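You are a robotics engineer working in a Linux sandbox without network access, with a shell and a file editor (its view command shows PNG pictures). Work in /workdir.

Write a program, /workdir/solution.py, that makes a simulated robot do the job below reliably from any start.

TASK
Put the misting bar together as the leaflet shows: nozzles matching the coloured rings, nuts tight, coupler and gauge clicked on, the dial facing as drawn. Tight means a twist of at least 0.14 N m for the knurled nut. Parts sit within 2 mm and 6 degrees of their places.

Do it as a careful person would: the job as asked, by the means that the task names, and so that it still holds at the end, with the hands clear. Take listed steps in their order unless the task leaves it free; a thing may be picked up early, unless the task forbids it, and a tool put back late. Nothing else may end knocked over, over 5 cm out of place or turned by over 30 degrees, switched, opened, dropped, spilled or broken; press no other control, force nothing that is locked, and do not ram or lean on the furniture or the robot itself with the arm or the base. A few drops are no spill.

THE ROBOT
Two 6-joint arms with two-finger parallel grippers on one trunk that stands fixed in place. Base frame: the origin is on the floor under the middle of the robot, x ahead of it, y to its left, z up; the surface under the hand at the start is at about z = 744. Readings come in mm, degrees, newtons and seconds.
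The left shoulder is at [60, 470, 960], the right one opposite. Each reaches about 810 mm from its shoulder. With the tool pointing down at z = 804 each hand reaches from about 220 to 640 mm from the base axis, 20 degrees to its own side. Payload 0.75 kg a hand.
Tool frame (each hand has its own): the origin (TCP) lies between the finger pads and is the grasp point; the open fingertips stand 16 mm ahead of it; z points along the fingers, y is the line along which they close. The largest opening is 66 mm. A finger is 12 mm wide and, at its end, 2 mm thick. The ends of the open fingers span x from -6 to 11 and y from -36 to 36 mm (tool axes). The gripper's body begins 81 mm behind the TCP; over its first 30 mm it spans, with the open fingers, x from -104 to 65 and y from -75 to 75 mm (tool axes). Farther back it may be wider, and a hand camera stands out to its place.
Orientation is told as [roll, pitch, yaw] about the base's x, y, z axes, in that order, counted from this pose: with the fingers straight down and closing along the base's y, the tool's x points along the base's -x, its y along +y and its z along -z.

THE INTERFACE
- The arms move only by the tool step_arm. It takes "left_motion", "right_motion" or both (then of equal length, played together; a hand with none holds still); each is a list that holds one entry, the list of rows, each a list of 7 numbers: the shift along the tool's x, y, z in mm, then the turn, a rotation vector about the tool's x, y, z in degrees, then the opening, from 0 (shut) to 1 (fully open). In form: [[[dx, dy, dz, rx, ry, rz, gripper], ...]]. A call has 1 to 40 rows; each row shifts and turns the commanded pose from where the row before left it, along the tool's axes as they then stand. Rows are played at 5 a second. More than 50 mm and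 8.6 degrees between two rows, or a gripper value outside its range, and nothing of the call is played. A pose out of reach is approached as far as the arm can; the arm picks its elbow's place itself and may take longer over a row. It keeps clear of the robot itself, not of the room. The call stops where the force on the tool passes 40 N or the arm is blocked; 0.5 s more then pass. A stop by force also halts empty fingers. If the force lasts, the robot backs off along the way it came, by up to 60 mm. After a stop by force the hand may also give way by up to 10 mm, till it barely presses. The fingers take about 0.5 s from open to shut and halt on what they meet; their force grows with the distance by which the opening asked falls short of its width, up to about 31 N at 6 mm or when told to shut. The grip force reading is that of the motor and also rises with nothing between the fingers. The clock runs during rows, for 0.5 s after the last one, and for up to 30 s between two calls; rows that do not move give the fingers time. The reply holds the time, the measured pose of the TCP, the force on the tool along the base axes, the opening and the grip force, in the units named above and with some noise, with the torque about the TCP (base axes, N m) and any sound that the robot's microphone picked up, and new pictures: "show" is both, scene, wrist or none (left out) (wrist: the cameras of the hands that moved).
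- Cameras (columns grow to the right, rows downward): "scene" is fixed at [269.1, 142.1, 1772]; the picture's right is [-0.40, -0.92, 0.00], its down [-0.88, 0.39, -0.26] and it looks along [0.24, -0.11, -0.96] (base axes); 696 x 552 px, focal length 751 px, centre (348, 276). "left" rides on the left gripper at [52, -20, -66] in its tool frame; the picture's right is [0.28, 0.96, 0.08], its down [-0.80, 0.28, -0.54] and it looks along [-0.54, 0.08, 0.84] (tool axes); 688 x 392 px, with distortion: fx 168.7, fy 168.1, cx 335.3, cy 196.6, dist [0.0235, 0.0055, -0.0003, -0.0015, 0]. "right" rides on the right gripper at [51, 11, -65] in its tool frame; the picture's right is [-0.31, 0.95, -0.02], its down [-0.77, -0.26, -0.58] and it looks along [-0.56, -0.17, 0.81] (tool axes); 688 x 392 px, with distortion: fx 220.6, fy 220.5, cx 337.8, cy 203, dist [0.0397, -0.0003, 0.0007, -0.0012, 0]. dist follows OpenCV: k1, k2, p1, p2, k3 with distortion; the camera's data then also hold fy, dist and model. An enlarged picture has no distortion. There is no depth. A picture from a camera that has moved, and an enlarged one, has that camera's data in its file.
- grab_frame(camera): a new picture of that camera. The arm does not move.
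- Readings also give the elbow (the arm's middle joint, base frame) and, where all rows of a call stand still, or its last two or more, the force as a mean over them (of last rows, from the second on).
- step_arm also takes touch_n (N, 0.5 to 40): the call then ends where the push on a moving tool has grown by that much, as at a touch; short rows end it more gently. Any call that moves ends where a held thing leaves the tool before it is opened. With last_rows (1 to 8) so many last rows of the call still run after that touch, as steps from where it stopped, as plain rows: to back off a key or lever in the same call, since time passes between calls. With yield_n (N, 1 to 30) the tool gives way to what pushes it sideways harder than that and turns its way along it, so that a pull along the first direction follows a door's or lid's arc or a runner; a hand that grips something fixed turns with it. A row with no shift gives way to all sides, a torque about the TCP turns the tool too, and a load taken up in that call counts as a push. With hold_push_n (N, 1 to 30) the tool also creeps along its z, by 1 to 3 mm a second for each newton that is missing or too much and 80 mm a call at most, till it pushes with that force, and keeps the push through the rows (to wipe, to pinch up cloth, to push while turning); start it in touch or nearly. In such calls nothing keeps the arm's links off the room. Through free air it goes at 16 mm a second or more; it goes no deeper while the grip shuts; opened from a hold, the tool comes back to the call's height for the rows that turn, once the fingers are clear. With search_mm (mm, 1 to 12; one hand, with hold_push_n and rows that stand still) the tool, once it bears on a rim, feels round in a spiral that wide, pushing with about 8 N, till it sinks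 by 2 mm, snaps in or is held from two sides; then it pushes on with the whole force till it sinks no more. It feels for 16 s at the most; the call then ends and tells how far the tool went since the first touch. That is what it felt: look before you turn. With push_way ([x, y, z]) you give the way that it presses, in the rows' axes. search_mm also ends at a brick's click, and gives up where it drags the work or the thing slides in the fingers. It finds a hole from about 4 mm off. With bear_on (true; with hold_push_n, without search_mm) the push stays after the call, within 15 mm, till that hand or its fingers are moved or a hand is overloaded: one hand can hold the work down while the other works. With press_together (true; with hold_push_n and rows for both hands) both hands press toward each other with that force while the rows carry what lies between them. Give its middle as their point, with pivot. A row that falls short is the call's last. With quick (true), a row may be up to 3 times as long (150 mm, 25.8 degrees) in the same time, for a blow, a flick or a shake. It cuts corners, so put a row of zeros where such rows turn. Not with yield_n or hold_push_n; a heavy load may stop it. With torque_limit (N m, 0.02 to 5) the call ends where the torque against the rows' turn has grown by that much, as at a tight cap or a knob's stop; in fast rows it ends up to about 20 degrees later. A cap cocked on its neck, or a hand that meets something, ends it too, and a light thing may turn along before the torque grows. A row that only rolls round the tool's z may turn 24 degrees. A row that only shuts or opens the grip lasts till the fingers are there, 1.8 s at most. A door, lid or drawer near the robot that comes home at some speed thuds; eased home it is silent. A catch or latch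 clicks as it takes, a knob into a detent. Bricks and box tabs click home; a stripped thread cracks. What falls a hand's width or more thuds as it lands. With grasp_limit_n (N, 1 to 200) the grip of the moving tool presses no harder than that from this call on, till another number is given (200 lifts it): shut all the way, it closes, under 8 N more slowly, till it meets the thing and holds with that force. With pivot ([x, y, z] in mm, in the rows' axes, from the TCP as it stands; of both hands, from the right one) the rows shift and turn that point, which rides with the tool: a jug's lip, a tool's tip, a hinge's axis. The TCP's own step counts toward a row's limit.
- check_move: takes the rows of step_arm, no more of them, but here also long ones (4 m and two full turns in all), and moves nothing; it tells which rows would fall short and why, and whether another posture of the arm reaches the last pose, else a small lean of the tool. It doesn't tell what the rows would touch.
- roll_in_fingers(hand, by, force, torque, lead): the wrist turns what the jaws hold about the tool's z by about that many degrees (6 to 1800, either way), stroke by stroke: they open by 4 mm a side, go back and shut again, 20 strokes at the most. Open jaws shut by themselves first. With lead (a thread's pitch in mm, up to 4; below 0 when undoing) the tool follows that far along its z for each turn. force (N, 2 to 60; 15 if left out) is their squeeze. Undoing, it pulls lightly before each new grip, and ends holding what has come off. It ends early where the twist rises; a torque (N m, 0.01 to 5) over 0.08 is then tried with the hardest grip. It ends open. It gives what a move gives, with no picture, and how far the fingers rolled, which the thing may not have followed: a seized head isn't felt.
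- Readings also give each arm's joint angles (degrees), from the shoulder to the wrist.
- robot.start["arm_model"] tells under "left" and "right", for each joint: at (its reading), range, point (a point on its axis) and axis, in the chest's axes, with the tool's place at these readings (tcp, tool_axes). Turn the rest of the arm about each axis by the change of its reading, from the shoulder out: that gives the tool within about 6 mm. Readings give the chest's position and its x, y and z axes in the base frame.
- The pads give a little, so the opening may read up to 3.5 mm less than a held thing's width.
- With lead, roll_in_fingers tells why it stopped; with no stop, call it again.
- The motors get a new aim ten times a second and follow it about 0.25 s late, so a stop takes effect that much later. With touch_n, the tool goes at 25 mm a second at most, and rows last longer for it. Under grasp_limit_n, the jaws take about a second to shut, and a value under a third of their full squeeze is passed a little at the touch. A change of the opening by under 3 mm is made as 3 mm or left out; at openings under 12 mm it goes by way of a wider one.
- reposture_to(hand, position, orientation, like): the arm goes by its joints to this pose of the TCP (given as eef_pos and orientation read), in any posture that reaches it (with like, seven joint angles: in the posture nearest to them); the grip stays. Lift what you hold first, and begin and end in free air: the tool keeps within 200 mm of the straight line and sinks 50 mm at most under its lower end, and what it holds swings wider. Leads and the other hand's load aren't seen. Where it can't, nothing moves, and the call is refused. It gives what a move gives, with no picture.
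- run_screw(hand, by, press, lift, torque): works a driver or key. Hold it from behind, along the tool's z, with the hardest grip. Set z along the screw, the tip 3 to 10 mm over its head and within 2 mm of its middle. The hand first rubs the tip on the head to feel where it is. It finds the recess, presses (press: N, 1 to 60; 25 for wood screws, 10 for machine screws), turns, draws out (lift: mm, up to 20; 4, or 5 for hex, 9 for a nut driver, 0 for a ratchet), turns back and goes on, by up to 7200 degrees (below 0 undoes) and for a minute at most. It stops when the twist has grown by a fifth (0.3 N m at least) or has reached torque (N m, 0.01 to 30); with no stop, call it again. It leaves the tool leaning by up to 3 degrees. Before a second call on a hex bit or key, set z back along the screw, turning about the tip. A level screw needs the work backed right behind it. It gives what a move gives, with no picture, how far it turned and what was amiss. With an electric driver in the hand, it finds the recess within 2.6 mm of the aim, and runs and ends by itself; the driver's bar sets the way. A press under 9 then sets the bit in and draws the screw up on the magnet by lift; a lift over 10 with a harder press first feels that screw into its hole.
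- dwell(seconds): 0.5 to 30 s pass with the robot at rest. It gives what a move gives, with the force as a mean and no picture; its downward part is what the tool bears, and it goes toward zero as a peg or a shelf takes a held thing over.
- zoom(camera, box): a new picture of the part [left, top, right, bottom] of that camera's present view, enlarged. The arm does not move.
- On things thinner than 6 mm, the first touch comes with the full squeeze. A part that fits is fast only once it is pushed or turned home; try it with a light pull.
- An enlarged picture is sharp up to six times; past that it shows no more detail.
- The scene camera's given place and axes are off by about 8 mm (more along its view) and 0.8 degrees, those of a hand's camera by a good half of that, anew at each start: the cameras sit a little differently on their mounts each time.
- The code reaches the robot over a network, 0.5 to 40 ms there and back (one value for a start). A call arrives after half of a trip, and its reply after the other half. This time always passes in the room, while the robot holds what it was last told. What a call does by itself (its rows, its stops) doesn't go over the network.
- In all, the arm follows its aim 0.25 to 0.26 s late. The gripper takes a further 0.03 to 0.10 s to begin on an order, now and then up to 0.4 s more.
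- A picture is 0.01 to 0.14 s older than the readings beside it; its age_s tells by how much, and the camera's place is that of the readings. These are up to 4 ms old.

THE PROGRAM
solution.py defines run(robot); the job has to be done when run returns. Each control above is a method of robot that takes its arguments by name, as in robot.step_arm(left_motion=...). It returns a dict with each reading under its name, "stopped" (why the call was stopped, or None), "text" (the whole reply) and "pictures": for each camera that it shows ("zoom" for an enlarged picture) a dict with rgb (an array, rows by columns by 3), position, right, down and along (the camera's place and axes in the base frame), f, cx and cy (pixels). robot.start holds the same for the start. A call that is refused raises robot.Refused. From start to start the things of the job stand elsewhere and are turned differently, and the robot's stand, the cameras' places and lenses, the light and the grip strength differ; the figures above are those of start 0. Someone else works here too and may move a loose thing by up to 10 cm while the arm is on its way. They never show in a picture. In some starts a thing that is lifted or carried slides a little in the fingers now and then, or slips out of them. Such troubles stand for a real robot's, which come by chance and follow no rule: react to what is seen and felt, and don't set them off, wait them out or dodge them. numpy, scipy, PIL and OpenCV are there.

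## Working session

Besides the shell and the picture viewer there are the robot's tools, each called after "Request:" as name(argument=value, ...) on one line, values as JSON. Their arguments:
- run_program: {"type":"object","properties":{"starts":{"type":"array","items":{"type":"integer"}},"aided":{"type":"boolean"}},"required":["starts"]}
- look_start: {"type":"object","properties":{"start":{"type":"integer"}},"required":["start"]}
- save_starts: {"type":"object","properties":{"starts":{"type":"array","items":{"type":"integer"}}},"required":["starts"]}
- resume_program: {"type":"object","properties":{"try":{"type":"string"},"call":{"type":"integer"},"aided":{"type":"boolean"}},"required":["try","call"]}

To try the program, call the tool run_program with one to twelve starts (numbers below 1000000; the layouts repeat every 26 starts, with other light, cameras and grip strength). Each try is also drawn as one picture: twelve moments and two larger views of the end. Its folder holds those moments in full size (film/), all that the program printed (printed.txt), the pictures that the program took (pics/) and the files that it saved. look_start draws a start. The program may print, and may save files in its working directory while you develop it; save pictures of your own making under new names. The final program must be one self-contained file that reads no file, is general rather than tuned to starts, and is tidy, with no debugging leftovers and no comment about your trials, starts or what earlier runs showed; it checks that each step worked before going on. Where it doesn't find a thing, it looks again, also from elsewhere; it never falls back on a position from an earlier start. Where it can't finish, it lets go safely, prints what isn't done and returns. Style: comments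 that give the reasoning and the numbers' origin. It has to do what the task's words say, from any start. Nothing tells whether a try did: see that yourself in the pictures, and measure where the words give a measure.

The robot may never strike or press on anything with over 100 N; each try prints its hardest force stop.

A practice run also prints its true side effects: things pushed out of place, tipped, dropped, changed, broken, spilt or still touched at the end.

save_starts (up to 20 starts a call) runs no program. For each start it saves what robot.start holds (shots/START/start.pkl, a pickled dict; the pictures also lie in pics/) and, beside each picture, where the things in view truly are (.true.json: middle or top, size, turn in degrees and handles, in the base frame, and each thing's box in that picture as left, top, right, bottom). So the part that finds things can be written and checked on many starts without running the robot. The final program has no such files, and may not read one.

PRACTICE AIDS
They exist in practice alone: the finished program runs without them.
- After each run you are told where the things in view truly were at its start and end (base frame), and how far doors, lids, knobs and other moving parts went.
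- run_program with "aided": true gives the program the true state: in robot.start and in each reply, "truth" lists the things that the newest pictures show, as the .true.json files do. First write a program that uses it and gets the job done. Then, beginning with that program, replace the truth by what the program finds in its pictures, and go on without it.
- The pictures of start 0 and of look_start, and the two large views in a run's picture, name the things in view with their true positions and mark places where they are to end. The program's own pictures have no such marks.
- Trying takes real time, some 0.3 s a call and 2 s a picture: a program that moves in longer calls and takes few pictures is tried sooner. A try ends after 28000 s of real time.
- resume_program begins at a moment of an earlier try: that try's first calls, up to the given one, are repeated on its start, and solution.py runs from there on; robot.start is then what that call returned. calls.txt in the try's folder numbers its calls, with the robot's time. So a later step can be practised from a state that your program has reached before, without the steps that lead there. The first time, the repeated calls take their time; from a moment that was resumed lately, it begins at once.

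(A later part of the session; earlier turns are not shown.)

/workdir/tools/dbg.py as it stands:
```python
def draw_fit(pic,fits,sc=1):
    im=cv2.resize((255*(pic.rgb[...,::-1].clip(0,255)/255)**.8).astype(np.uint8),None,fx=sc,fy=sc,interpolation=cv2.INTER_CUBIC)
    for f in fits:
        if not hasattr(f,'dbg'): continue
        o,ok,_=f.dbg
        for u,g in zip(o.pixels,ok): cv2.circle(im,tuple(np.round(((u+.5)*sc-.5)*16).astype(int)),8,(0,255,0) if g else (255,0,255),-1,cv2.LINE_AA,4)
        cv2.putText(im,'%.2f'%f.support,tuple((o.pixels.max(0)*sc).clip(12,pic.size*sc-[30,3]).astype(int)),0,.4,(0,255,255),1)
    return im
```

```bash
cd /workdir && cat src/h_plan.py src/i_handling.py
```

```text
# ----------------------------------------------------------------------------------------------
# Planning. Pointing straight down, a hand reaches only 600 mm from its shoulder; much of the work
# lies farther out and needs a leaning tool. Every tool pose gets a cost for its lean, for joints
# near their limits and for closeness to other things; the cost is infinite where it won't do.
# ----------------------------------------------------------------------------------------------

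MOST_LEAN = 58  # beyond this the hand's camera hangs lower than the fingertips
RELAY_COST = 5  # of setting a part down on the way and taking it anew

# The joints' ranges, less room for corrections. Elbow and wrist are kept from going straight: with the
# elbow bent by under 40 degrees, a hand comes down several millimetres off its mark.
JOINT_LOW, JOINT_HIGH = np.array([(-110, -90, 28, -150, 12, -169), (110, 69, 160, 150, 120, 169)])
JOINT_COMFORT, JOINT_COST = (20, 6, 32, 50, 12, 30), (1, 1, 7, 1, 1, 1)

# For round parts: the height on the part down to which the fingertips go, and its width there.
HOLDS = {"strainer": (22.7, 17.8), "nut": (2.5, 31.6), "coupler": (6, 25.6), **dict.fromkeys(NOZZLES, (6.8, 13.5))}
PLAY = 14  # by so much the fingers open wider than a part


@functools.cache
def grasps(kind):
    """Tool poses in the thing's frame, and the thing's width between the fingers for each."""
    def family(width, places, turns, leans, short=0):
        return [(place @ about_z @ about_y @ shift(z=short), width) for place, about_z, about_y
                in itertools.product(places.reshape(-1, 4, 4), spin("z", turns), spin("y", leans))]

    if kind == "gauge":
        # Across the head's rim (away from the stem), across its faces, or across the socket.
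        holds = (family(38.8, GAUGE_HEAD, np.r_[50:131:20, -130:-49:20], np.r_[0:360:10])
                 + family(18, shift(*GAUGE_HEAD[:3, 3]), (0, 180), np.r_[-50:51:10])
                 + family(25.6, shift(z=11), np.r_[0:360:10], np.r_[75:151:15, -150:-74:15], short=3))
    elif kind == "bar":
        # Across the tube beside the middle port; held farther out, the bar would slew when it's slid.
        places = shift([-30, 30], 0, TUBE_HEIGHT)[:, None] @ spin("x", np.r_[-30:31:10])
        holds = family(27, places, (0, 180), np.r_[-40:41:10])
    else:
        leans = np.arange(-180, 180, 5)
        floor, width = HOLDS[kind]
        tip = np.interp(np.abs(leans), (0, 25, 60, 90), (5.5, 7.6, 7.6, 5))  # lowest corner, from PAD
        by_flange = (np.abs(leans) > 100) & (kind in NOZZLES)
        holds = list(zip(shift(z=np.where(by_flange, 3, floor + tip)) @ spin("y", leans),
                         np.where(by_flange, 17.9, width)))
        # One that lies crosswise far out can only be had end to end.
        length = max(piece.corners[:, 2].max() for piece in SHAPES[kind])
        holds += family(length, shift(z=length / 2) @ spin("x", 90), (0, 180), [0])
    poses, widths = map(np.array, zip(*holds))
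    return poses @ DOWN @ shift(*-PAD), widths


def alike(kind):
    """The turns that leave a part looking the same."""
    return spin("z", np.arange(0, 360, 10) if kind in HOLDS else [0])


def off_table(poses, width, level):
    """The tool poses, raised by up to 3 mm where the fingertips would touch the table."""
    tips = np.array([(x, side * (width / 2 + 1.6), 16.2, 1) for x in (-1.7, 8.3) for side in (-1, 1)])
    return shift(z=np.clip(level + 1.2 - (poses[..., 2, :] @ tips.T).min(-1), 0, 3)) @ poses


@functools.cache
def hand_points(hand, width):
    """The outside of a hand: fingers, camera, rail, motor housing and wrist."""
    fingers = fingers_shape(width)
    camera = block("black", (-12, 15), (-16, 16), (-28, 0), shift(*hand.camera.place[:3, 3]))
    return np.r_[surface(fingers[:2], 7), surface(fingers[2:] + [camera], 13), surface(SHAPES["gripper"], 22)]


class Terrain:
    """Height map of all that a hand has to keep clear of, grown by a few margins."""

    CELL, CORNER, SIZE = 1.5, np.array([50, -1000]), (700, 1340)
    MARGINS = {1.5: np.inf, 3: 3, 6: 1, 10.5: 0.4}  # cost of coming nearer than so many mm

    def __init__(self, level, things):
        self.level = level
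        self.heights = np.full(self.SIZE, level, np.float32)
        self.heights[:self.cells((180, 0))[0]] = 835  # the plate that carries the arms
        solids = [apply(thing.pose(), piece.corners) for thing in things for piece in thing.pieces]
        for corners in sorted(solids, key=lambda solid: solid[:, 2].max()):
            plan = cv2.convexHull(self.cells(corners)[:, ::-1].copy())
            cv2.fillConvexPoly(self.heights, plan, float(corners[:, 2].max()))
        self.grown = []
        for margin in self.MARGINS:
            disc = cv2.getStructuringElement(cv2.MORPH_ELLIPSE, (2 * round(margin / self.CELL) + 1,) * 2)
            grown = cv2.dilate(self.heights, disc)
            self.grown.append((grown + margin * (grown > level + 1)).ravel())

    def cells(self, points):
        cells = (np.asarray(points)[..., :2] - self.CORNER) / self.CELL + 0.5
        return cells.clip(0, np.subtract(self.SIZE, 1)).astype(np.int32)

    def crowding(self, poses, points):
        """For each pose, the cost of how near the points that ride on it come to anything."""
        world = points @ poses[:, :3, :3].swapaxes(1, 2) + poses[:, None, :3, 3]
        cells = self.cells(world)
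        cells = cells[..., 0] * self.SIZE[1] + cells[..., 1]
        touches = [(world[..., 2] < grown[cells]).any(1) for grown in self.grown]
        return np.select(touches, list(self.MARGINS.values()))

    def room(self, points):
        """Distance from each point on the table to the nearest thing."""
        room = cv2.distanceTransform((self.heights < self.level + 1).astype(np.uint8), cv2.DIST_L2, 5)
        return room[tuple(self.cells(points).T)] * self.CELL


def joints_for(hand, poses):
    """About what the motors read at these true poses, taking the sag of a stretched arm."""
    return solve(inverse(hand.parent.pose()) @ poses) - hand.errors(gravity_torques((0, 50, 60, 0, 45, 0)))


def strain(hand, poses):
    joints = joints_for(hand, poses)
    margins = np.minimum(joints - JOINT_LOW, JOINT_HIGH - joints) / JOINT_COMFORT
    return np.where(margins < 0, np.inf, np.maximum(1 - margins, 0) ** 2) @ JOINT_COST


def apart(poses, pose):
    """How much poses differ: 1 stands for 100 mm or about 40 degrees."""
    return norm((poses - pose) * (1, 1, 1, 0.01), axis=(-2, -1))


def pose_costs(hand, poses, width, terrain):
    """Cost of each of a stack of tool poses, with the fingers open this wide."""
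    lean = np.arccos(np.clip(-poses[..., 2, 2], -1, 1)) / RAD
    skew = np.arcsin(np.clip(poses[..., 2, 1], -1, 1)) / RAD  # one finger lower than the other
    costs = np.where((lean < MOST_LEAN) & (np.abs(skew) < 42), (lean / 45) ** 2 + (skew / 25) ** 2, np.inf)
    for failure in hand.failures:
        costs += 1.5 * (apart(poses, failure) < 0.45)
    good = np.isfinite(costs)
    costs[good] += strain(hand, poses[good])
    good = np.isfinite(costs)
    costs[good] += terrain.crowding(poses[good], hand_points(hand, width))
    return costs


class Reach:
    """For a part at one place: the cheapest tool pose for each hand and grasp, and its cost."""

    def __init__(self, hands, kind, place, terrain):
        holds, widths = grasps(kind)
        self.hands, self.place, self.widths = hands, place, widths
        poses = place @ alike(kind)[:, None] @ holds
        costs = np.zeros((len(hands),) + poses.shape[:2])
        for width in set(widths):
            same = widths == width
            poses[:, same] = off_table(poses[:, same], width + PLAY, terrain.level)
            for number, hand in enumerate(hands):
                costs[number][:, same] = pose_costs(hand, poses[:, same], width + PLAY, terrain)
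        for number, hand in enumerate(hands):
            # A camera that looks along the part's axis can't see whether the part has tipped.
            sight = (holds @ hand.camera.place)[:, :3, 3] - blob_centre(kind)
            costs[number] += 2 * (np.abs(sight[:, 2]) > np.cos(24 * RAD) * norm(sight, axis=1))
        self.costs, self.poses = costs.min(1), poses[costs.argmin(1), np.arange(len(holds))]

    def best(self, extra=0):
        """The hand, tool pose and width that cost least, with some extra costs added."""
        number, grasp = np.unravel_index((self.costs + extra).argmin(), self.costs.shape)
        return self.hands[number], self.poses[number, grasp], self.widths[grasp]


def holding_costs(hands, part):
    """A Reach's costs for a held part: only the hand and the grasp that it is in are to be had."""
    holds, widths = grasps(part.kind)
    hold = inverse(part.local())
    rows = slice(0 if part.kind == "gauge" else 2, 3)
    misfit = apart(holds[:, rows], hold[rows]) + np.abs(widths - part.parent.width)
    costs = np.full((len(hands), len(holds)), np.inf)
    costs[hands.index(part.parent), misfit.argmin()] = 0
    return costs


def first_leg(taking, goal, relays):
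    """Cheapest way for a part, given the costs of taking it, by up to three relays to the goal. Gives
    the whole cost, and for its first leg the numbers of the hand and the grasp and where it ends."""
    stops = [goal] + relays
    costs = np.array([stop.costs for stop in stops])
    onward = np.r_[0, np.full(len(relays), np.inf)][:, None, None]
    for _ in range(3):
        onward[1:] = RELAY_COST + (costs[1:] + (costs + onward).min(0)).min((1, 2), keepdims=True)
    total = taking + costs + onward
    stop, hand, grasp = np.unravel_index(total.argmin(), total.shape)
    return total.min(), hand, grasp, stops[stop]


def best_stroke(hands, place, terrain):
    """The hand, and its poses in a nut's frame, for a long clockwise turn of the nut. A leaning tool
    has to swing round the nut, which its reach allows for about a third of a turn."""
    holds, widths = grasps("nut")
    strokes = spin("z", np.arange(720, 0, -5))[:, None] @ holds
    best = 0, None, []
    for hand in hands:
        possible = np.isfinite(pose_costs(hand, place @ strokes, widths[0] + PLAY, terrain))
        elbows = joints_for(hand, place @ strokes)[..., 2]
        lengths = np.zeros(len(holds), int)
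        for last in range(len(strokes)):
            # Where a stroke begins the hand has to land, which goes badly with a straight elbow.
            lengths = (lengths + 1) * (possible[last] & (elbows[last] > np.where(lengths, 38, 50)))
            merits = lengths * -holds[:, 2, 2] ** 3 * (lengths > 3)
            grasp = merits.argmax()
            if merits[grasp] > best[0]:
                best = merits[grasp], hand, strokes[last + 1 - lengths[grasp]:last + 1, grasp]
    return best[1:]
# ----------------------------------------------------------------------------------------------
# Handling: going somewhere, looking round, taking a part and putting it down.
# ----------------------------------------------------------------------------------------------

HOVER = 40  # height from which a hand looks before it goes down
REST = 2  # still rows after a move: a picture is up to 0.14 s older than the readings
JOSTLE = np.array([1.5, 1.5, 0, 0, 0, 0.5])  # the loose bar moves about this much when it is worked on
# How a part can shift in the fingers, in the tool's axes: mostly along the flat pads, but it may roll too.
SLIDES = (2, 0.2, 2, 1, 8, 1), (4, 1, 4, 12, 20, 12)


def round_about(point, radius):
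    return point + radius * np.r_[np.eye(3), -np.eye(3)]


class Handler(Bench):
    def held_by(self, hand):
        return [part for part in self.parts if part.parent is hand]

    def terrain(self, *without):
        """The obstacles, leaving out the given things and whatever a hand holds."""
        return Terrain(self.level(), [t for t in self.known() if t not in without and t.parent not in self.hands])

    def reach(self, part):
        return Reach(self.hands, part.kind, part.pose(), self.terrain(part))

    def travel(self, hand, goal, park_other=True):
        """Go up, across and down to a true pose, no higher than the things on the way ask for. The
        last stretch always leads down, to take up the backlash."""
        if park_other:
            self.park(self.hands[hand is self.hands[0]])
        terrain, end = self.terrain(), hand.reading_for(goal)
        held = [apply(part.local(), surface(part.pieces, 6)) for part in self.held_by(hand)]
        points = np.concatenate([hand_points(hand, round(max(hand.width, hand.opening), -1))] + held)
        to_true = inverse(end) @ goal
        sag = shift(z=-max(hand.backlash(end), hand.backlash(hand.aim)))
        for top in max(hand.reading[2, 3], end[2, 3] + hand.backlash(end)) + np.arange(0, 260, 15):
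            rise, fall = shift(z=max(top - hand.aim[2, 3], 0)) @ hand.aim, hand.above(end, top - end[2, 3])
            if not terrain.crowding(sag @ hand.swing(rise, fall, 0.25) @ to_true, points).any():
                break
        hand.play(path(hand.aim, rise) + hand.swing(rise, fall) + path(fall, end) + [end] * REST)

    def park(self, hand):
        """Draw a hand back to above its own side of the table, unless it is holding the bar."""
        place = hand.base @ shift(200, 0, 90) @ DOWN
        if (hand.opening or self.held_by(hand)) and norm(hand.pose()[:3, 3] - place[:3, 3]) > 40:
            self.travel(hand, place, park_other=False)

    def look(self, hand):
        picture = self.picture(hand.camera)
        self.review(picture)
        return picture

    def look_down_on(self, hand, point, height, bearing=0, fallen=True):
        """Review the table from above a point, with the camera facing about this way from the arm."""
        point = np.r_[point[:2], self.level()]
        turns = np.arange(-90, 91, 15)
        facing = spin("z", heading(point - hand.base[:3, 3]) + turns)[:, None]
        poses = shift(*point) @ facing @ spin("y", np.arange(-50, 21, 10)) @ DOWN @ shift(z=-height)
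        costs = pose_costs(hand, shift(z=-30) @ poses, OPEN, self.terrain()) + ((turns[:, None] - bearing) / 45) ** 2
        costs += strain(hand, poses) + np.where(self.leaflet.known or poses[..., 0, 3] < 480, 0, np.inf)
        if np.isfinite(costs.min()):
            hand.opening = 0 if self.held_by(hand) else OPEN
            with self.guarded():
                self.travel(hand, poses.reshape(-1, 4, 4)[costs.argmin()])
                self.review(self.picture(hand.camera), fallen)

    def scan(self):
        """Look for missing things with the scene camera, at need in enlarged parts. It is too far off
        to tell a part that has fallen over from other dark or coloured specks."""
        patches = [round_about((x, y, self.level()), 230) for x in (380, 640) for y in (0, -380, 380)]
        for points in [None] + patches:
            if self.missing():
                for hand in self.hands:
                    self.park(hand)
                self.discover(self.picture(self.scene, points), fallen=False)

    def survey(self):
        """First look round. Several views with each hand also tell how its arm truly stands."""
        self.spot_big_things(self.picture(self.scene))  # the arms may hide them once they are parked
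        for hand in self.hands:
            hand.settle()
        with self.guarded():
            self.scan()
        for hand in self.hands:
            side = np.sign(hand.base[1, 3])
            middle = self.bar.pose()[1, 3] if self.bar.known else 0
            for x, y, bearing in ((400, np.clip(middle * side + 60, 60, 300), 50), (330, 150, -40), (450, 330, 0)):
                self.look_down_on(hand, (x, y * side), 200, bearing * side, fallen=False)
            for opening in (40, OPEN):
                hand.grip(opening)
                tips = apply(hand.pose(), [(0, -45, 16), (0, 45, 16), (0, 0, -20), (10, 0, 30)])
                self.measure(self.picture(hand.camera, tips), hand.fingers)

    def search(self, wanted):
        """Look from more and more places until the wanted things are found."""
        def lacking():
            return not all(thing.known for thing in wanted)

        if lacking():
            self.scan()
        for y, x in itertools.product((150, -150, 450, -450), (340, 600)):
            for hand in sorted(self.hands, key=lambda h: abs(h.base[1, 3] - y)):
                if lacking():
                    self.look_down_on(hand, (x, y), 190)

    def close_up(self, hand, part):
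        """A picture of a part. A nut is enlarged less, or its shiny knurl would fray the outline."""
        radius = 50 if part.kind in ("nut", "gauge") else 35
        return self.picture(hand.camera, round_about(part.corners().mean(0), radius))

    def lift(self, hand):
        way = line(hand.aim, UP * (25 + hand.backlash(hand.aim)))
        hand.play(way + way[-1:] * REST)

    def let_go(self, hand):
        hand.grip(hand.width + 1 + PLAY)
        self.lift(hand)

    def seize(self, thing, hand, pose, width):
        """Shut the fingers on a thing with the planned tool pose. Gives False, with the hand clear
        again, if the thing turns out not to be where the plan had it."""
        planned = thing.pose()
        hand.opening = width + PLAY
        self.travel(hand, shift(z=HOVER) @ pose)
        picture = self.look(hand)
        if thing.parent is self.bar and thing.known:
            self.measure(picture, thing)
        elif thing.known and thing in self.parts:
            self.reconsider(picture, thing)
        if not thing.known or norm(difference(thing.pose(), planned)) > 12:
            hand.failures.append(pose)
            return False
        if hand.land(off_table(thing.pose() @ inverse(planned) @ pose, hand.opening, self.level())) < PLAY / 2:
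            hand.grasp()
        log("took", thing.kind, hand.width, width)  # DBG
        if -5 < hand.width - width < 0.8:  # the pads give by up to 3.5 mm
            return True
        hand.failures.append(pose)
        hand.grip(width + PLAY)
        self.lift(hand)
        if thing.parent is self.table and thing in self.parts:
            self.refute(thing)
        self.look(hand)
        return False

    def take(self, part, hand, pose, width):
        """Pick up a part. Gives False if the plan has to be made anew."""
        hold = inverse(part.pose()) @ pose
        if not self.seize(part, hand, pose, width):
            return False
        held = inverse(hand.pose()) @ part.pose()
        part.attach(hand, shift(y=-apply(held @ hold, PAD)[1]) @ held, (0.8, 0.4, 0.8, 1.5, 2, 1.5))
        self.lift(hand)
        return True

    def check_hold(self, hand, part):
        """Measure how a part sits in the fingers. Gives False if it is clearly not as it should be."""
        picture = self.close_up(hand, part)
        there = self.measure(picture, part, slide=SLIDES[0]) or self.measure(picture, part, slide=SLIDES[1])
        if there and part.kind == "nut" and self.upside_down(picture, part):
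            log("UPSIDE DOWN")  # DBG
            part.attach(hand, part.local() @ shift(z=NUT_HEIGHT) @ spin("y", 180), (0.5,) * 6)
            return False
        return there is not False

    def pose_for(self, part, place):
        """The tool pose that brings a held part to a place. A round part may have any heading there."""
        now = part.pose()
        if part.kind != "gauge":
            place = frame(turn(aligning(now[:3, 2], place[:3, 2])) @ now[:3, :3], place[:3, 3])
        return place @ inverse(part.local())

    def set_down(self, hand, part, pose, place):
        """Put the held part on the table."""
        self.travel(hand, shift(z=HOVER) @ pose)
        self.look(hand)
        self.check_hold(hand, part)
        goal = off_table(self.pose_for(part, place), hand.width, self.level())
        hand.land(shift(z=6) @ goal)
        hand.sink(goal)
        x, y, _ = part.pose()[:3, 3] - place[:3, 3]
        lies = place[2, 2] < 0.9
        part.attach(self.table, shift(x, y, -self.level()) @ place, (2, 2, 0.5 * lies, 2 * lies, 2 * lies, 5))
        self.let_go(hand)
        self.look(hand)

    @contextlib.contextmanager
    def guarded(self):
        """After a stop: note a part that has gone from the fingers, and get the hands free."""
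        try:
            yield
        except Blocked:
            log("BLOCKED", sys.exc_info()[1], [f.name for f in traceback.extract_tb(sys.exc_info()[2])][2:-1])  # DBG
            if self.bar.known:
                self.bar.blur(3 * JOSTLE)
            for hand in self.hands:
                for part in self.held_by(hand):
                    hand.grip(0)
                    if hand.width < 5:
                        part.parent = None
                if not self.held_by(hand) and hand.opening == 0:
                    hand.grip(hand.width + PLAY)
                with contextlib.suppress(Blocked):
                    if hand.pose()[2, 3] < self.level() + 150:
                        self.lift(hand)
                hand.settle()
```

```bash
cd /workdir && cat src/g_bench.py; cat src/b_shapes.py; ls runs/073_start2065 | grep -v '^d[0-9]' 
```

```text
# ----------------------------------------------------------------------------------------------
# Finding things. Cheap tests suggest where a missing thing may be, and a fit decides.
# ----------------------------------------------------------------------------------------------

NOZZLES = [colour + " nozzle" for colour in RING_COLOURS]
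PARTS = ["gauge", "coupler"] + NOZZLES + ["strainer"] * 5 + ["nut"] * 5
WORK_AREA = ((190, 880), (-850, 850))  # from the robot's base plate out to the arms' reach

# The ways in which a part can rest, as turns about its x. Those with a thin end lie a little tipped.
RESTS = {"gauge": (95, 0, -95), "coupler": (90, 0), "strainer": (0, 80), "nut": (0, 90),
         **dict.fromkeys(NOZZLES, (0, 99.5, 180))}
LEDGES = {"black": 8, "grey": 18}  # a dropped part may come to rest on a foot of the bar or on the rack

# The pale rectangle by which a big thing is spotted: place on it, half sizes, headings to try.
PLATES = {"bar": (shift(z=TUBE_HEIGHT), 212, 14, np.arange(0, 180, 3)),
          "leaflet": (LEAFLET_LEAN @ shift(z=150) @ spin("y", -90) @ spin("z", -90), 208, 150,
                      np.arange(-60, 61, 3)),
          "rack": (shift(z=15), 100, 24, np.arange(0, 180, 6))}


def colour_of(kind):
    return SHAPES[kind][0].colour


def telling_length(thing):
    """So much outline has to be in view to say whether a thing is there."""
    return 300 if thing.kind in PLATES else 35


@functools.cache
def coloured_points(kind):
    return surface([piece for piece in SHAPES[kind] if piece.colour == colour_of(kind)], 3)


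def blob_centre(kind):
    heights = coloured_points(kind)[:, 2]
    return np.array([0, 0, (heights.min() + heights.max()) / 2])


def resting(kind, tip):
    """Pose of a part that rests on the table with its coloured body over the origin."""
    pose = spin("x", tip) @ shift(*-blob_centre(kind))
    return shift(z=-min(apply(pose, piece.corners)[:, 2].min() for piece in SHAPES[kind])) @ pose


def plate_guesses(picture, kind, level):
    """The few places at which a big thing's rectangle is paler inside than outside all round."""
    place, long, wide, headings = PLATES[kind]
    xs, ys, turns = (grid.ravel() for grid in np.meshgrid(*(np.arange(*r, 12) for r in WORK_AREA), headings))
    guesses = np.c_[xs, ys, turns, 0.0 * xs]
    if kind == "leaflet":
        rim = [((x * long, -wide), (0, -1)) for x in (0, -0.9, 0.9, -0.5, 0.5)]
        rim += [((side * long, y * wide), (side, 0)) for y in (-0.8, -0.4) for side in (-1, 1)]
    else:
        between_ports = (0.15, -0.42, 0.42, -0.15, -0.96, 0.96)
        rim = [((x * long, side * wide), (0, side)) for x in between_ports for side in (-1, 1)]
        rim += [((side * long, 0), (side, 0)) for side in (-1, 1)]

    def tones(point):
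        x, y, z = apply(place, np.r_[point, 0])
        spots = guesses[:, 0] + 1j * guesses[:, 1] + (x + 1j * y) * np.exp(1j * RAD * guesses[:, 2])
        return picture.tones_at(np.c_[spots.real, spots.imag, np.full(len(spots), level + z)])

    # Each point of the rim adds to a guess's score; to save time only the best third go on to the next.
    contrast = TONES[colour_of(kind)] - TONES["table"]
    for count, (point, outward) in enumerate(np.array(rim)):
        guesses[:, 3] += likeness(tones(point - 12 * outward) - tones(point + 16 * outward), contrast)
        if count >= 2:
            guesses = guesses[np.argsort(-guesses[:, 3])[:max(500, len(guesses) // 3)]]
    for _ in range(5):
        if len(guesses):
            x, y, angle, _ = guesses[0]
            yield from shift(x, y) @ spin("z", [angle, angle + 180] if kind == "bar" else [angle])
            guesses = guesses[norm(guesses[:, :2] - (x, y), axis=1) > 20]


def blobs(picture, colours, level):
    """Pixels at which a part-sized patch stands out from its surroundings in one of the colours."""
    xs, ys = np.meshgrid(*(np.arange(*r, 2.0) for r in WORK_AREA))
    pixels = picture.project(np.stack([xs, ys, 0 * xs + level + 15], -1))
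    above, shown = sample(picture.tone, pixels), sample(picture.valid, pixels) > 0.99
    step = cv2.GaussianBlur(above, (0, 0), 2.2) - cv2.GaussianBlur(above, (0, 0), 9)
    hues = {colour: (TONES[colour] - TONES["table"])[1:] for colour in RING_COLOURS}
    shares = {colour: step[..., 1:] @ hue / norm(hue) for colour, hue in hues.items()}
    for colour in colours:
        match = likeness(step, 4 * (TONES[colour] - TONES["table"])).astype(np.float32)
        match = cv2.GaussianBlur(match, (0, 0), 3 if colour == "black" else 1.5)
        peaks = (match == cv2.dilate(match, np.ones((13, 13)))) & (match > 0.12) & shown
        if colour in shares:  # against the blue table, red and yellow have much the same edges
            peaks &= shares[colour] == np.max(list(shares.values()), 0)
        for pixel in pixels[peaks][np.argsort(-match[peaks])][:20]:
            yield colour, pixel


class Bench(Rig):
    """The rig with what it knows of the table and the things on it."""

    def __init__(self, robot):
        super().__init__(robot)
        self.table = Node(self.belief, None, shift(z=744), (0, 0, 8, 0, 0, 0))  # as the task gives it
        self.bar, self.leaflet, self.rack = (Thing(self.belief, kind) for kind in PLATES)
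        self.parts = [Thing(self.belief, kind) for kind in PARTS]
        self.things = [self.bar, self.leaflet, self.rack] + self.parts
        self.refuted = []  # spots at which a thing turned out not to be
        self.bar_lead = 0  # mm of outline by which the bar's present way beats the next best

    def level(self):
        return self.table.pose()[2, 3]

    def known(self):
        return [thing for thing in self.things if thing.known]

    def missing(self):
        return [thing for thing in self.things if not thing.parent]

    def in_sight(self):
        return self.known() + [thing for hand in self.hands for thing in (hand.fingers, hand.body)]

    def measure(self, picture, thing, support=0.55, slide=None):
        """Refine a thing's place. Gives whether it is there, or None if the picture doesn't tell.
        The thing is taken to have moved by about `slide` if that fits clearly better."""
        fit = Fit(picture, thing, self.in_sight())
        if slide and fit.support < 0.88:
            unblurred = self.belief.cov.copy()
            thing.blur(slide, PAD if thing.parent in self.hands else None)
            moved = Fit(picture, thing, self.in_sight())
            needed = max(fit.support + 0.12, 0.85 if thing is self.bar else 0.7)  # a tube fits anywhere along itself
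            if moved.support > needed and moved.length > telling_length(thing) / 2:
                log("slid", thing.kind, fit.support, moved.support, difference(moved.place(), thing.local()))  # DBG
                fit = moved
            else:
                self.belief.cov = unblurred
        note_fit(picture, fit)  # DBG
        if fit.length > 20 and fit.support > support:
            if thing not in (self.leaflet, self.rack):  # these are drawn too roughly to learn from
                fit.accept()
            return True
        return False if fit.length > telling_length(thing) and fit.support < support - 0.15 else None

    def vanished(self, picture, part):
        """Whether a part's colour is lacking where it should show. For one that stands among others
        right in front of the camera, this tells more surely than its outline."""
        own = colour_of(part.kind)
        pixels = picture.project(apply(part.pose(), coloured_points(part.kind)))
        without = View(picture, [thing for thing in self.in_sight() if thing is not part])
        behind, front = (view.colours(view.first_hits(pixels)) for view in (without, View(picture, [part], without)))
        telling = picture.shows(pixels) & (front == own) & (behind != own)
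        if telling.mean() < 0.3 or np.ptp(pixels, axis=0).min() < 12:
            return False
        tones = sample(picture.tone, pixels[None, telling])[0]
        there = norm(tones - TONES[own], axis=1) < norm(tones - [TONES[c] for c in behind[telling]], axis=1)
        note_there(part, there.mean(), telling.mean(), np.ptp(pixels, axis=0).min())  # DBG
        return there.mean() < 0.17

    def upside_down(self, picture, nut):
        """Whether a nut's top shows the rim of its wide bore rather than that of the nozzle's hole."""
        if angle_between(apply(inverse(nut.pose()), picture.camera.pose()[:3, 3]) - NUT_HEIGHT * UP, UP) > 60:
            return False
        circles = [np.insert(ring(0, radius + side, 24), 2, NUT_HEIGHT, axis=1)
                   for radius in NUT_RIMS for side in (-1.5, 1.5)]
        shades = sample(picture.tone, picture.project(apply(nut.pose(), circles)))[..., 0]
        hole, bore = np.median(np.abs(shades[::2] - shades[1::2]), axis=1)
        log("rims", "%.3f %.3f" % (hole, bore))  # DBG
        return bore > 1.5 * hole + 0.02

    def suppose(self, thing, place, spread, camera):
        """Put a thing where a camera seems to show it. Gives the rates at which its x and y then
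        share that camera's errors."""
        thing.attach(self.table, place, spread)
        point, rates = thing.pose()[:3, 3], camera.jacobian() - self.table.jacobian()
        speeds, ray = rates[:3] + np.cross(rates[3:].T, point).T, point - camera.pose()[:3, 3]
        shared = speeds[:2] - np.outer(ray[:2] / ray[2], speeds[2])
        self.belief.tie(thing.slot[:2], shared)
        return shared

    def choose(self, picture, guesses, support):
        """Of guesses (thing, place, spread), likeliest first, keep the one that fits best, if any."""
        best = 0, None, None
        for thing, place, spread in guesses:
            shared = self.suppose(thing, place, spread, picture.camera)
            fit = Fit(picture, thing, self.in_sight())
            merit = fit.length * (fit.support - 0.5) ** 2
            if fit.support > support and fit.length > telling_length(thing) and merit > best[0]:
                # The fit's correction of the camera isn't kept, so neither is the place's share in it.
                best = merit, thing, (shift(*-shared @ fit.gain @ fit.move) @ fit.place(), spread)
                chosen = fit  # DBG
            thing.parent = None
            if merit == best[0] and fit.support > 0.93:
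                break
        if best[1]:
            self.suppose(best[1], *best[2], picture.camera)
            note_fit(picture, chosen, "found")  # DBG
            if not self.measure(picture, best[1]):
                best[1].parent = None

    def bare(self, picture, spots):
        """Whether the table's own colour shows at these spots (x, y). That colour is taken from
        round the things that are known, since every camera has its own cast."""
        def on_table(places):
            return np.insert(places, 2, self.level(), axis=-1)

        known = on_table(np.concatenate([ring(t.pose()[:2, 3], r) for t in self.known() for r in (45, 90)]))
        pixels = picture.project(known)
        shown = picture.shows(pixels) & (View(picture, self.in_sight()).first_hits(pixels) < 0)
        if not shown.any():
            return np.zeros(spots.shape[:-1], bool)
        step = picture.tones_at(on_table(spots)) - np.median(picture.tones_at(known[shown]), 0)
        return norm(step / (0.3, 0.1, 0.13), axis=-1) < 1

    def align_bar(self, picture):
        """The bar's outline also fits fairly the wrong way round, or some ports farther along. Keep
        the way that has explained the most outline so far."""
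        places = [self.bar.place @ shift(x) @ spin("z", angle) for x in sorted(PORT_X, key=abs) for angle in (0, 180)]
        merits = [self.bar_lead] + [0] * (len(places) - 1)
        for number, place in enumerate(places):
            self.bar.place = place
            fit = Fit(picture, self.bar, self.in_sight())
            merits[number] += fit.length * max(fit.support - 0.6, 0)
        log("align", np.argmax(merits), np.round(merits))  # DBG
        self.bar.place, self.bar_lead = places[np.argmax(merits)], max(merits) - sorted(merits)[-2]

    def spot_big_things(self, picture):
        if not self.bar.known:
            self.bar_lead = 0
        for thing in self.missing():
            if thing.kind in PLATES:
                places = plate_guesses(picture, thing.kind, self.level())
                self.choose(picture, [(thing, place, (9, 9, 0, 0, 0, 3)) for place in places], 0.65)
        if self.bar.known and self.bar_lead < 400:  # a full view adds about 170
            self.align_bar(picture)

    def discover(self, picture, fallen=True):
        """Look for all missing things in a picture; with `fallen`, also in their rarer rests."""
        self.spot_big_things(picture)
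        colours = dict.fromkeys(colour_of(part.kind) for part in self.parts if not part.parent)
        for colour, pixel in blobs(picture, colours, self.level()) if colours and self.known() else ():
            view = View(picture, self.in_sight())
            hits = view.first_hits(ring(pixel, 2))
            behind = view.colours(hits)
            taken = colour in behind or any(view.items[hit][0] not in (self.bar, self.rack) for hit in hits[hits >= 0])
            spot = picture.on_level(pixel, self.level() + 10)[:2]
            if not taken and (fallen or hits.max() < 0) and self.bare(picture, ring(spot, 35)).mean() > 0.3:
                parts = {part.kind: part for part in self.missing() if colour_of(part.kind) == colour}
                usual = [(part, RESTS[kind][0]) for kind, part in parts.items()]
                rare = [(part, tip) for kind, part in parts.items() for tip in RESTS[kind][1:] if fallen]
                floors = [0] + [height for ledge, height in LEDGES.items() if ledge in behind]
                guesses = [guess for floor in floors for part, tip in usual + rare
                           for guess in self.guesses(picture, pixel, part, tip, floor)]
                doubts = sum(norm(spot - other) < 30 for other in self.refuted)  # don't be fooled twice
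                self.choose(picture, guesses, min(0.7 + 0.1 * (doubts + (hits.max() >= 0)), 0.88))

    def guesses(self, picture, pixel, part, tip, floor):
        rest, lies = shift(z=floor) @ resting(part.kind, tip), tip % 180 != 0
        x, y, _ = picture.on_level(pixel, self.level() + apply(rest, blob_centre(part.kind))[2])
        headings = np.arange(0, 360, 45) if lies or part.kind == "gauge" else [0]
        wobble = (2, 8, 8) if floor else (0.3, 2, 2) if lies else (0, 0, 0)
        spread = (3, 3, *wobble, 15 * (len(headings) > 1))
        return [(part, place, spread) for place in shift(x, y) @ spin("z", headings) @ rest]

    def review(self, picture, fallen=True):
        """Check all that a picture shows against what is known: refine, give up as gone, or find."""
        low = picture.camera.pose()[2, 3] < self.level() + 100  # big things then stand against the room
        for thing in self.parts if low else self.things:
            slide = (8, 8, 0, 0, 0, 4) if thing is self.bar else None
            if thing.parent is self.table and self.measure(picture, thing, slide=slide) is False:
                log("gone", thing.kind, thing.pose()[:3, 3])  # DBG
                self.refute(thing)
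        self.discover(picture, fallen)

    def refute(self, thing):
        self.refuted.append(thing.pose()[:2, 3])
        thing.parent = None

    def reconsider(self, picture, part):
        """A part that fits poorly from near by may have been mistaken from afar. If nothing else fits
        there either, it is only its shadow or its background that spoils the outline."""
        fit, count = Fit(picture, part, self.in_sight()), len(self.known())
        if fit.support < 0.75:
            place, part.parent = fit.place(), None
            self.discover(picture)
            if len(self.known()) < count and fit.support > 0.45:
                self.suppose(part, place, (1, 1, 0, 0, 0, 1), picture.camera)
# ----------------------------------------------------------------------------------------------
# Shapes. Every thing is a few convex, one-coloured pieces. The sizes were measured on enlarged
# pictures. A part's frame has its origin in the middle of its lower end and z along its axis;
# the bar's lies on the table under its middle, with x from the blue end to the red one.
# ----------------------------------------------------------------------------------------------


class Piece:
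    def __init__(self, colour, corners):
        self.colour = colour
        self.corners = np.asarray(corners, float)
        self.planes = np.unique(ConvexHull(self.corners).equations.round(4), axis=0)


def lathe(colour, profile, place=np.eye(4), sides=40):
    """Round piece with the given (radius, height) profile."""
    even = 2 / (1 + np.cos(np.pi / sides))  # the polygon then straddles the true circle
    rings = [np.c_[ring(0, even * r, sides), np.full(sides, z)] for r, z in profile]
    return Piece(colour, apply(place, np.concatenate(rings)))


def block(colour, xs, ys, zs, place=np.eye(4)):
    return Piece(colour, apply(place, list(itertools.product(xs, ys, zs))))


def surface(pieces, spacing):
    """Points spread over the faces of some pieces."""
    shares = np.array([(a, b, 24 - a - b) for a in range(25) for b in range(25 - a)]) / 24
    points = np.concatenate([piece.corners for piece in pieces] + [
        (shares @ piece.corners[ConvexHull(piece.corners).simplices]).reshape(-1, 3) for piece in pieces])
    return points[np.unique(np.floor(points / spacing), axis=0, return_index=True)[1]]


RING_COLOURS = ("red", "yellow", "green", "green", "yellow")  # leaflet, from the blue end
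PORT_X = (-120, -60, 0, 60, 120)
PORT_TOP = 63.75
STUB_X = {"coupler": -188, "gauge": 188}
STUB_RADIUS = {"coupler": 6.7, "gauge": 4.96}
STUB_TOP = 61.9
COLLAR_TOP = 45.8
TUBE_HEIGHT = 25.8
NUT_HEIGHT = 21.35
NUT_RIMS = (7.6, 12.4)  # radii of the holes in a nut's top and bottom
GAUGE_HEAD = shift(z=48.8) @ spin("x", -90)
LEAFLET_LEAN = spin("y", 28)


def bar_shape():
    along = shift(z=TUBE_HEIGHT) @ spin("y", 90)
    # The tube is cut into lengths so that those behind a camera can be left out.
    cuts = np.linspace(-170, 170, 9)
    pieces = [lathe("white", [(13.5, a), (13.5, b)], along) for a, b in zip(cuts, cuts[1:])]
    for end in (-1, 1):
        cap = [(15.5, 165.8), (16.5, 166.8), (16.5, 210.5), (15, 212)]
        pieces.append(lathe("white", [(r, end * x) for r, x in cap], along))
        for section in ([(44.75, 0), (44.75, 5.5), (17.8, 11.4)], [(17.8, 0.1), (17.8, 25.5)]):
            pieces.append(Piece("black", [(end * 152 + dx, side * y, z) for y, z in section
                                          for dx in (-8.7, 8.7) for side in (-1, 1)]))
    for x, colour in zip(PORT_X, RING_COLOURS):
        pieces += [lathe("white", [(12.8, TUBE_HEIGHT), (12.8, 51.85), (11.05, 53.9)], shift(x)),
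                   lathe(colour, [(13.33, 42.2), (13.33, 51)], shift(x)),
                   lathe("white", [(11.05, 53.9), (11.05, 62.75), (10.3, PORT_TOP)], shift(x))]
    for kind, colour in (("coupler", "blue"), ("gauge", "red")):
        place, r = shift(STUB_X[kind]), STUB_RADIUS[kind]
        pieces += [lathe(colour, [(13.4, TUBE_HEIGHT), (13.4, 45.1), (12.7, COLLAR_TOP)], place),
                   lathe("brass", [(r, COLLAR_TOP), (r, 58.7), (r - 1.75, STUB_TOP)], place)]
    return pieces


@functools.lru_cache(maxsize=8)
def fingers_shape(width):
    """Both fingers in the tool frame: the two tip wedges, then the rear struts and knuckles."""
    def section(xs, ys, z):
        return [(x, y, z) for x in xs for y in ys]

    tip = section((-1.7, 8.3), (-0.12, 1.65), 16.2)
    middle = section((-18.2, 17.4), (4.47, 22.3), -30)
    root = section((-30.7, 10), (8, 38), -65)
    knuckle = [(14.6 + 12 * np.cos(a), y - slope * 12 * np.sin(a), -48.7 + 12 * np.sin(a))
               for a in np.arange(16) * np.pi / 8 for y, slope in ((7.1, 0.07), (27.5, 0.27))]
    return [Piece("black", np.add(corners, (0, width / 2, 0)) * (1, side, 1))
            for corners in (tip + middle, middle + root, knuckle) for side in (-1, 1)]


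def socket(colour):
    return lathe(colour, [(12.1, 0), (12.8, 0.7), (12.8, 21.3), (10.6, 23.35)])


SHAPES = {
    "bar": bar_shape(),
    "rack": [block("grey", (-100, 100), (-22, 22), (18, 18.1)),
             block("shade", (-100, 100), (-22, 22), (0, 18)),
             *(lathe("black", [(6, 18), (6, 18.2)], shift(x), sides=12) for x in range(-80, 81, 40))],
    "leaflet": [block("white", (0, 2), (-208, 208), (z, z + 25), LEAFLET_LEAN) for z in range(0, 300, 25)],
    # A gripper's rail, motor housing and wrist, in the tool frame.
    "gripper": [block("black", (-37, 35), (-77, 77), (-100, -69)),
                block("black", (-119, -35), (-27, 27), (-137, -91)),
                block("black", (-38, 38), (-38, 38), (-240, -100))],
    "strainer": [lathe("blue", [(8.92, 22), (8.92, 30.4), (8.42, 30.9)]),
                 lathe("blue", [(3.96, 30.9), (3.96, 35.45), (2.9, 36.9)]),
                 lathe("mesh", [(4.1, 0), (5.1, 1.5), (5.1, 22)])],
    "nut": [lathe("black", [(15.8, 0), (16.2, 1), (16.2, 19.65), (14.6, NUT_HEIGHT)])],
    "coupler": [socket("blue"),
                lathe("brass", [(7.8, 23.35), (7.8, 27.3)]),
                lathe("brass", [(5.65, 27.3), (5.65, 41.2), (4.7, 46.2)])],
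    # The dial is the head's face toward -y.
    "gauge": [socket("red"),
              lathe("brass", [(5.3, 23.35), (5.3, 34.4)]),
              lathe("black", [(18.4, -9), (19.4, -8), (19.4, 8), (18.4, 9)], GAUGE_HEAD),
              lathe("white", [(17.75, -9.25), (17.75, -9)], GAUGE_HEAD)],
    **{colour + " nozzle": [lathe(colour, [(8.96, 0), (8.96, 2.9)]),
                            lathe(colour, [(6.75, 2.9), (6.75, 16.1), (5, 18.9)])]
       for colour in sorted(set(RING_COLOURS))},
}

# Where the parts come to rest on the bar, as heights of their lower ends. From there three turns take
# a nut down onto the nozzle's flange, and a push takes coupler and gauge down onto their collars.
SEAT_HEIGHT = {"strainer": 41.75, "nozzle": 72.65, "nut": PORT_TOP, "coupler": 47.3, "gauge": 47.3}
NUT_HOME = 57.2
calls.txt
film
film.png
log.txt
p10.pkl
p20.pkl
pics
prep.pkl
printed.txt
solution.py
there.txt
```

```bash
cd /workdir && grep -n "LEG\|ROOM\|unseated\|reseated\|inserted\|UNFIN\|found" runs/073_start2065/log.txt | tail -30 | cut -c1-220; tail -3 runs/073_start2065/calls.txt; cat exp/ld.py; cat exp/drop.py; cat exp/notight.py
```

```text
115:128 inserted strainer -60 0.75
119:132 LEG strainer [585.7 174.8] left cost 3.3 to 0 lean [45. 45.]
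140:153 inserted strainer 0 0.34
145:157 LEG green nozzle [ 557.7 -478.9] right cost 0.0 to 60 lean [0. 0.]
162:174 inserted green nozzle 60 -0.06
166:178 LEG yellow nozzle [293.1  65.1] right cost 0.1 to 120 lean [10. 10.]
189:198 inserted yellow nozzle 120 0.53
193:202 LEG green nozzle [ 323.9 -314.6] right cost 0.2 to 0 lean [15. 15.]
211:219 inserted green nozzle 0 -0.17
215:223 LEG yellow nozzle [ 635.9 -349.9] right cost 0.7 to -60 lean [25. 25.]
238:242 inserted yellow nozzle -60 -0.05
242:246 LEG red nozzle [ 561.6 -306.2] right cost 1.7 to -120 lean [40. 40.]
244:248 unseated strainer -60
245:248 unseated strainer 0
246:248 unseated strainer 60
269:266 inserted red nozzle -120 0.52
275:273 reseated strainer -60
277:273 reseated strainer 0
279:273 reseated strainer 60
281:273 LEG nut [ 400.3 -254.2] right cost 0.0 to 60 lean [0. 0.]
304:294 inserted nut 60 0.25
308:298 LEG nut [ 387.9 -187.6] right cost 0.0 to 120 lean [0. 0.]
331:319 inserted nut 120 0.26
335:323 LEG nut [ 445.6 -392. ] right cost 0.2 to 0 lean [15. 15.]
359:346 inserted nut 0 -0.28
363:350 LEG nut [ 404.3 -553. ] right cost 0.7 to -60 lean [25. 25.]
390:373 inserted nut -60 -0.58
392:376 unseated red nozzle -120
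403:387 ROOM a red nozzle is out of reach inf None
404:387 UNFINISHED a red nozzle is out of reach
386 659.5 s step_arm
387 659.5 s grab_frame
388 671.2 s step_arm
import sys,pickle,json,glob,time,types
sys.path.insert(0,'/workdir/tools');import build
build.load(globals());exec(open('/workdir/tools/dbg.py').read())
np.set_printoptions(precision=1,suppress=True,linewidth=200)
def log(*a): print(*a)
def note_fit(*a): pass
class U(pickle.Unpickler):
    def find_class(s,m,n): return globals()[n] if n in globals() and not m.startswith(('numpy','scipy','builtins')) else super().find_class(m,n)
def ld(p): return U(open(p,'rb')).load()
_take=Job.take;_CNT=collections.Counter();_RNG=[]
DROPS={'strainer':(2,),'nozzle':(2,5),'nut':(2,5),'coupler':(1,),'gauge':(1,)}
def _t(self,part,hand,pose,width):
    if not _RNG: _RNG.append(np.random.default_rng(int(self.level()*1000)))
    ok=_take(self,part,hand,pose,width);k=part.kind.split()[-1];_CNT[k]+=ok
    if ok and _CNT[k] in DROPS[k]:
        r=_RNG[0];by=(self.bar.pose()[:3,3]-hand.pose()[:3,3])*r.uniform(.1,.6);by[2]=r.uniform(10,50)
        g=shift(*by)@hand.pose()
        if np.isfinite(pose_costs(hand,(shift(z=-15)@g)[None],50,self.terrain()))[0]: self.travel(hand,g)
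        else: hand.nudge(UP*30)
        hand.nudge(np.r_[0,0,5,r.normal(size=2)*14,0],20)
        log('DROP',part.kind,part.pose()[:3,3]);hand.grip(hand.width+8);raise Blocked('test drop')
    return ok
Job.take=_t
def _skip(self,seat): seat.fast=True
Job.screw=_skip
```

```bash
cd /workdir && sed -n 363,404p runs/073_start2065/log.txt | cut -c1-200; cat tools/dbg.py; ls runs/073_start2065/d03[7-9]*
```

```text
350 LEG nut [ 404.3 -553. ] right cost 0.7 to -60 lean [25. 25.]
352   see right gau1.00/75 cou0.96/151 nut0.97/120
352   land right [  0.7   0.4 -40.4  -0.   -0.2  -0.3] [ 0.6  0.4 -0.6] 126.81 2.90
353   land right [ -1.6  -0.5 -13.6  -0.3   0.6   0.1] [0.3 0.9 0.7] 127.04 2.40
354   land right [ 0.9  0.1 -5.9 -0.5  0.8 -0.1] [ 0.9 -0.3 -0.2] 127.40 2.10
355   land right [ 1.7 -1.8  1.4 -0.8  0.4  0.2] [ 3.1 -1.4  1.4] 127.48 3.00
355   landed 0 [ 1.7 -1.8  1.4 -0.8  0.4  0.2]
357 took nut 30.70 31.60
360   see right bar0.96/425 lea0.98/185 rac0.58/43 nut1.00/127
361   see right nut0.99/73
361   land right [ -0.4   0.3 -21.6   1.3  -0.9  -0. ] [-0.1  0.5  5. ] 51.98 1.90
362   land right [ 3.  -0.8 -0.4  0.2 -0.7 -0.7] [ 1.6  0.9 12.1] 56.04 1.20
362   land right [ 3.  -0.8 -0.4  0.2 -0.7 -0.7] [ 1.6  0.9 12.1] 56.04 1.20
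362   land right [ 3.  -0.8 -0.4  0.2 -0.7 -0.7] [ 1.6  0.9 12.1] 56.04 1.20
362   landed 0 [ 3.  -0.8 -0.4  0.2 -0.7 -0.7]
363   land right [  1.6   2.6 -19.2   0.9  -0.7  -0. ] [2.  2.3 9. ] 54.61 1.50
364   land right [ -0.1   0.  -10.8  -0.4   0.2   0.1] [0.7 3.3 4.7] 56.33 2.10
365   land right [ 0.4 -0.2 -3.7 -0.3  0.3  0.1] [1.  3.1 4.8] 56.96 2.90
366   land right [ 0.2  0.1  0.6 -0.3  0.1 -0.3] [3.  1.1 5.4] 56.99 1.70
366   landed 1 [ 0.2  0.1  0.6 -0.3  0.1 -0.3]
367   sink [ 0.3 -1.  28.3  0.2 -0.1  0.2] [2.3 1.5 6. ] [-2.2 -2.3  0.3]
368   sink [ 0.6 -0.7 23.1  0.2 -0.1  0.1] [0.6 2.4 6.7] [-0.5 -1.5  2. ]
369   sink [-0.  -1.  19.3  0.3 -0.2  0.1] [0.6 2.9 6. ] [2.2 1.6 2.2]
370   sink [-0.1 -1.  14.4  0.3 -0.1  0.2] [0.3 3.2 6.4] [ 0.5 -0.6  1.6]
371   sink [-1.  -0.1  9.7  0.4 -0.1  0.2] [1.  2.6 6.7] [0.8 0.7 1.6]
372   sink [-1.7 -0.5  4.3  0.1  0.1  0.4] [3.5 1.7 7.7] [-5.  -4.3  2.2]
373   sink [-1.1 -0.6 -0.6  0.   0.1  0.8] [4.1 2.  8.1] [-9.7 -7.6  3.8]
373 inserted nut -60 -0.58
376   see right bar0.95/350 lea0.98/249 rac0.73/84 nut1.00/126
376 unseated red nozzle -120
377   see right nut0.99/116
377 seated True [-0.2  0.2 -0.   0.4  0.1  0. ]
379   see scene red0.00/61
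380   see scene red0.00/67
381   see scene red0.00/15
382   see scene red0.00/64
383   see scene red0.00/64
384   see scene 
385   see scene red0.00/64
387   see left bar0.89/970 lea0.99/368 rac0.94/634 nut1.00/98 red0.00/68 +red0.87/56 red0.83/56
387 ROOM a red nozzle is out of reach inf None
387 UNFINISHED a red nozzle is out of reach
def draw_fit(pic,fits,sc=1):
    im=cv2.resize((255*(pic.rgb[...,::-1].clip(0,255)/255)**.8).astype(np.uint8),None,fx=sc,fy=sc,interpolation=cv2.INTER_CUBIC)
    for f in fits:
        if not hasattr(f,'dbg'): continue
        o,ok,_=f.dbg
        for u,g in zip(o.pixels,ok): cv2.circle(im,tuple(np.round(((u+.5)*sc-.5)*16).astype(int)),8,(0,255,0) if g else (255,0,255),-1,cv2.LINE_AA,4)
        cv2.putText(im,'%.2f'%f.support,tuple((o.pixels.max(0)*sc).clip(12,pic.size*sc-[30,3]).astype(int)),0,.4,(0,255,255),1)
    return im
runs/073_start2065/d0376.jpg
runs/073_start2065/d0377.jpg
runs/073_start2065/d0379.jpg
runs/073_start2065/d0380.jpg
runs/073_start2065/d0381.jpg
runs/073_start2065/d0382.jpg
runs/073_start2065/d0383.jpg
runs/073_start2065/d0384.jpg
runs/073_start2065/d0385.jpg
runs/073_start2065/d0387.jpg
```

```bash
cd /workdir && cat tools/build.py; cat b.sh; ls tools exp | tr '\n' ' '; cat tools/hooks.py 2>/dev/null; cat exp/x16.py | head -30
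```

```text
"""python3 tools/build.py [--final] [--skip=xyz] [extra.py ...] : src/*.py (+extras) -> solution.py ; lines ending in '# DBG' are dropped by --final"""
import glob,sys
def text(extra=(),skip='',final=False):
    fs=[f for f in sorted(glob.glob('/workdir/src/*.py')) if f.split('/')[-1][0] not in skip]+list(extra)
    t='\n\n\n'.join(open(f).read().strip('\n') for f in fs)+'\n'
    return ''.join(l for l in t.splitlines(True) if not(final and l.rstrip().endswith('# DBG')))
def load(g,skip=''):
    for f in sorted(glob.glob('/workdir/src/*.py')):
        if f.split('/')[-1][0] not in skip: exec(compile(open(f).read(),f,'exec'),g)
if __name__=='__main__':
    a=sys.argv[1:];skip=''.join(x[7:] for x in a if x.startswith('--skip='))
    open('/workdir/solution.py','w').write(text([x for x in a if x[:2]!='--'],skip,'--final' in a))
cd /workdir; python3 tools/build.py tools/dbg.py tools/hooks.py "$@" && python3 -m py_compile solution.py
exp: all_det.sh campose.pkl campose.py cfg.py chk.py dims.py drop.py eng.py fitdims.py fitdims2.py fitfinger.py grid.py hyp.py kinfit.py lay0.pkl lay1.pkl lay10.pkl lay11.pkl lay13.pkl lay15.pkl lay2.pkl lay23.pkl lay24.pkl lay3.pkl lay4.pkl lay5.pkl lay6.pkl lay7.pkl lay8.pkl lay9.pkl ld.py lib0.py notight.py off.py ramps.py ramps2.py t_R.py t_det.py t_dump.py t_elbow.py t_far.py t_first.py t_fit.py t_gauge.py t_land.py t_land2.py t_leaf.py t_nutstat.py t_plan.py t_plan2.py t_plan3.py t_prior.py t_rack.py t_rel.py t_sink.py t_sink2.py t_sinkreg.py t_stops.py t_took.py t_took2.py t_x14.py x1.py x10.py x11.py x12.py x13.py x14.py x15.py x16.py x17.py x18.py x19.py x2.py x3.py x4.py x5.py x6.py x7.py x8.py x9.py x_base.py x_joint.py  tools: build.py dbg.py hooks.py lint.py mont.py plot.py sub.py summ.py import pickle,time,sys,types,traceback
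np.set_printoptions(precision=1,suppress=True,linewidth=220)
_L=open('log.txt','w');NC=[0];_F=[];LAST=[None]
def flush():
    if _F:
        fs=_F[:];_F.clear();p=fs[0][0]
        print(NC[0],'  see',p.camera.name,' '.join('%s%s%.2f/%d'%('+'*bool(t),f.thing.kind[:3],f.support,f.length) for _,f,t in fs if f.length>5),file=_L)
        cv2.imwrite(f'd{NC[0]:04d}.jpg',draw_fit(p,[f for _,f,t in fs]))
def log(*a): flush();print(NC[0],*[('%.2f'%x if isinstance(x,float) else x) for x in a],file=_L,flush=True)
def note_fit(p,f,tag=''): _F.append((p,f,tag))
def note_call(rig,c,r):
    flush();NC[0]+=1;LAST[0]=r
    ex=' | '.join(l for l in r['text'].split('\n') if l.strip() and 'joints allow' not in l and 'stops so far' not in l and not l.startswith(('left_','right_','chest','time_s')))
    if c not in('zoom','grab_frame') and (r['stopped'] or ex): log('TEXT',c,ex[:400])
def _mod():
    m=sys.modules.setdefault(Rig.__module__,types.ModuleType(Rig.__module__));m.__dict__.update({k:v for k,v in globals().items() if isinstance(v,type)})
def save(j,name):
    r=j.robot;j.robot=None;_mod();pickle.dump((j,NC[0]),open(name+'.pkl','wb'));j.robot=r;log('SAVED',name)
def restore(robot,path):
    _mod();j,NC[0]=pickle.load(open(path,'rb'));j.robot=robot;return j
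_T=open('there.txt','w');HYP=[0]
def note_there(part,a,b,c): print(NC[0],HYP[0],part.kind.replace(' ','_'),int(part.place[0,3]),'%.2f %.2f %d'%(a,b,c),file=_T,flush=True)
def run(robot):
    j=restore(robot,SRC)
    for h in j.hands: h.read(robot.start);h.aim=h.reading.copy()
    hand=min(j.hands,key=lambda h:h.reading[2,3]);hand.opening=0;start=hand.pose()
    def show(tag):
        t=robot.grab_frame(camera='scene')['truth']
        t=t['things'] if isinstance(t,dict) else t
        print(tag,difference(hand.pose(),start),hand.force,(10*hand.torque),j.clicks,[(*map(int,x['centre']),int(x['yaw']),x['tilt']) for x in t if x['name'] in('misting bar','pressure gauge','hose coupler')])
    print(hand.side,hand.joints,hand.pose()[:3,2]);show('start')
    pushes=[15,22,26,30,30]
    with contextlib.suppress(Blocked):
        while pushes and j.clicks==CL:
            p=pushes.pop(0)
            by=difference(start,hand.pose())*(0,0,0,1,1,1)*FB
            hand.press([nudged(hand.aim,by*s) for s in eased(11)],p,**OPT);show(p)
    hand.settle();show('settled')
    hand.grip(hand.width+1+PLAY);show('open')
    j.lift(hand);show('lifted')
```

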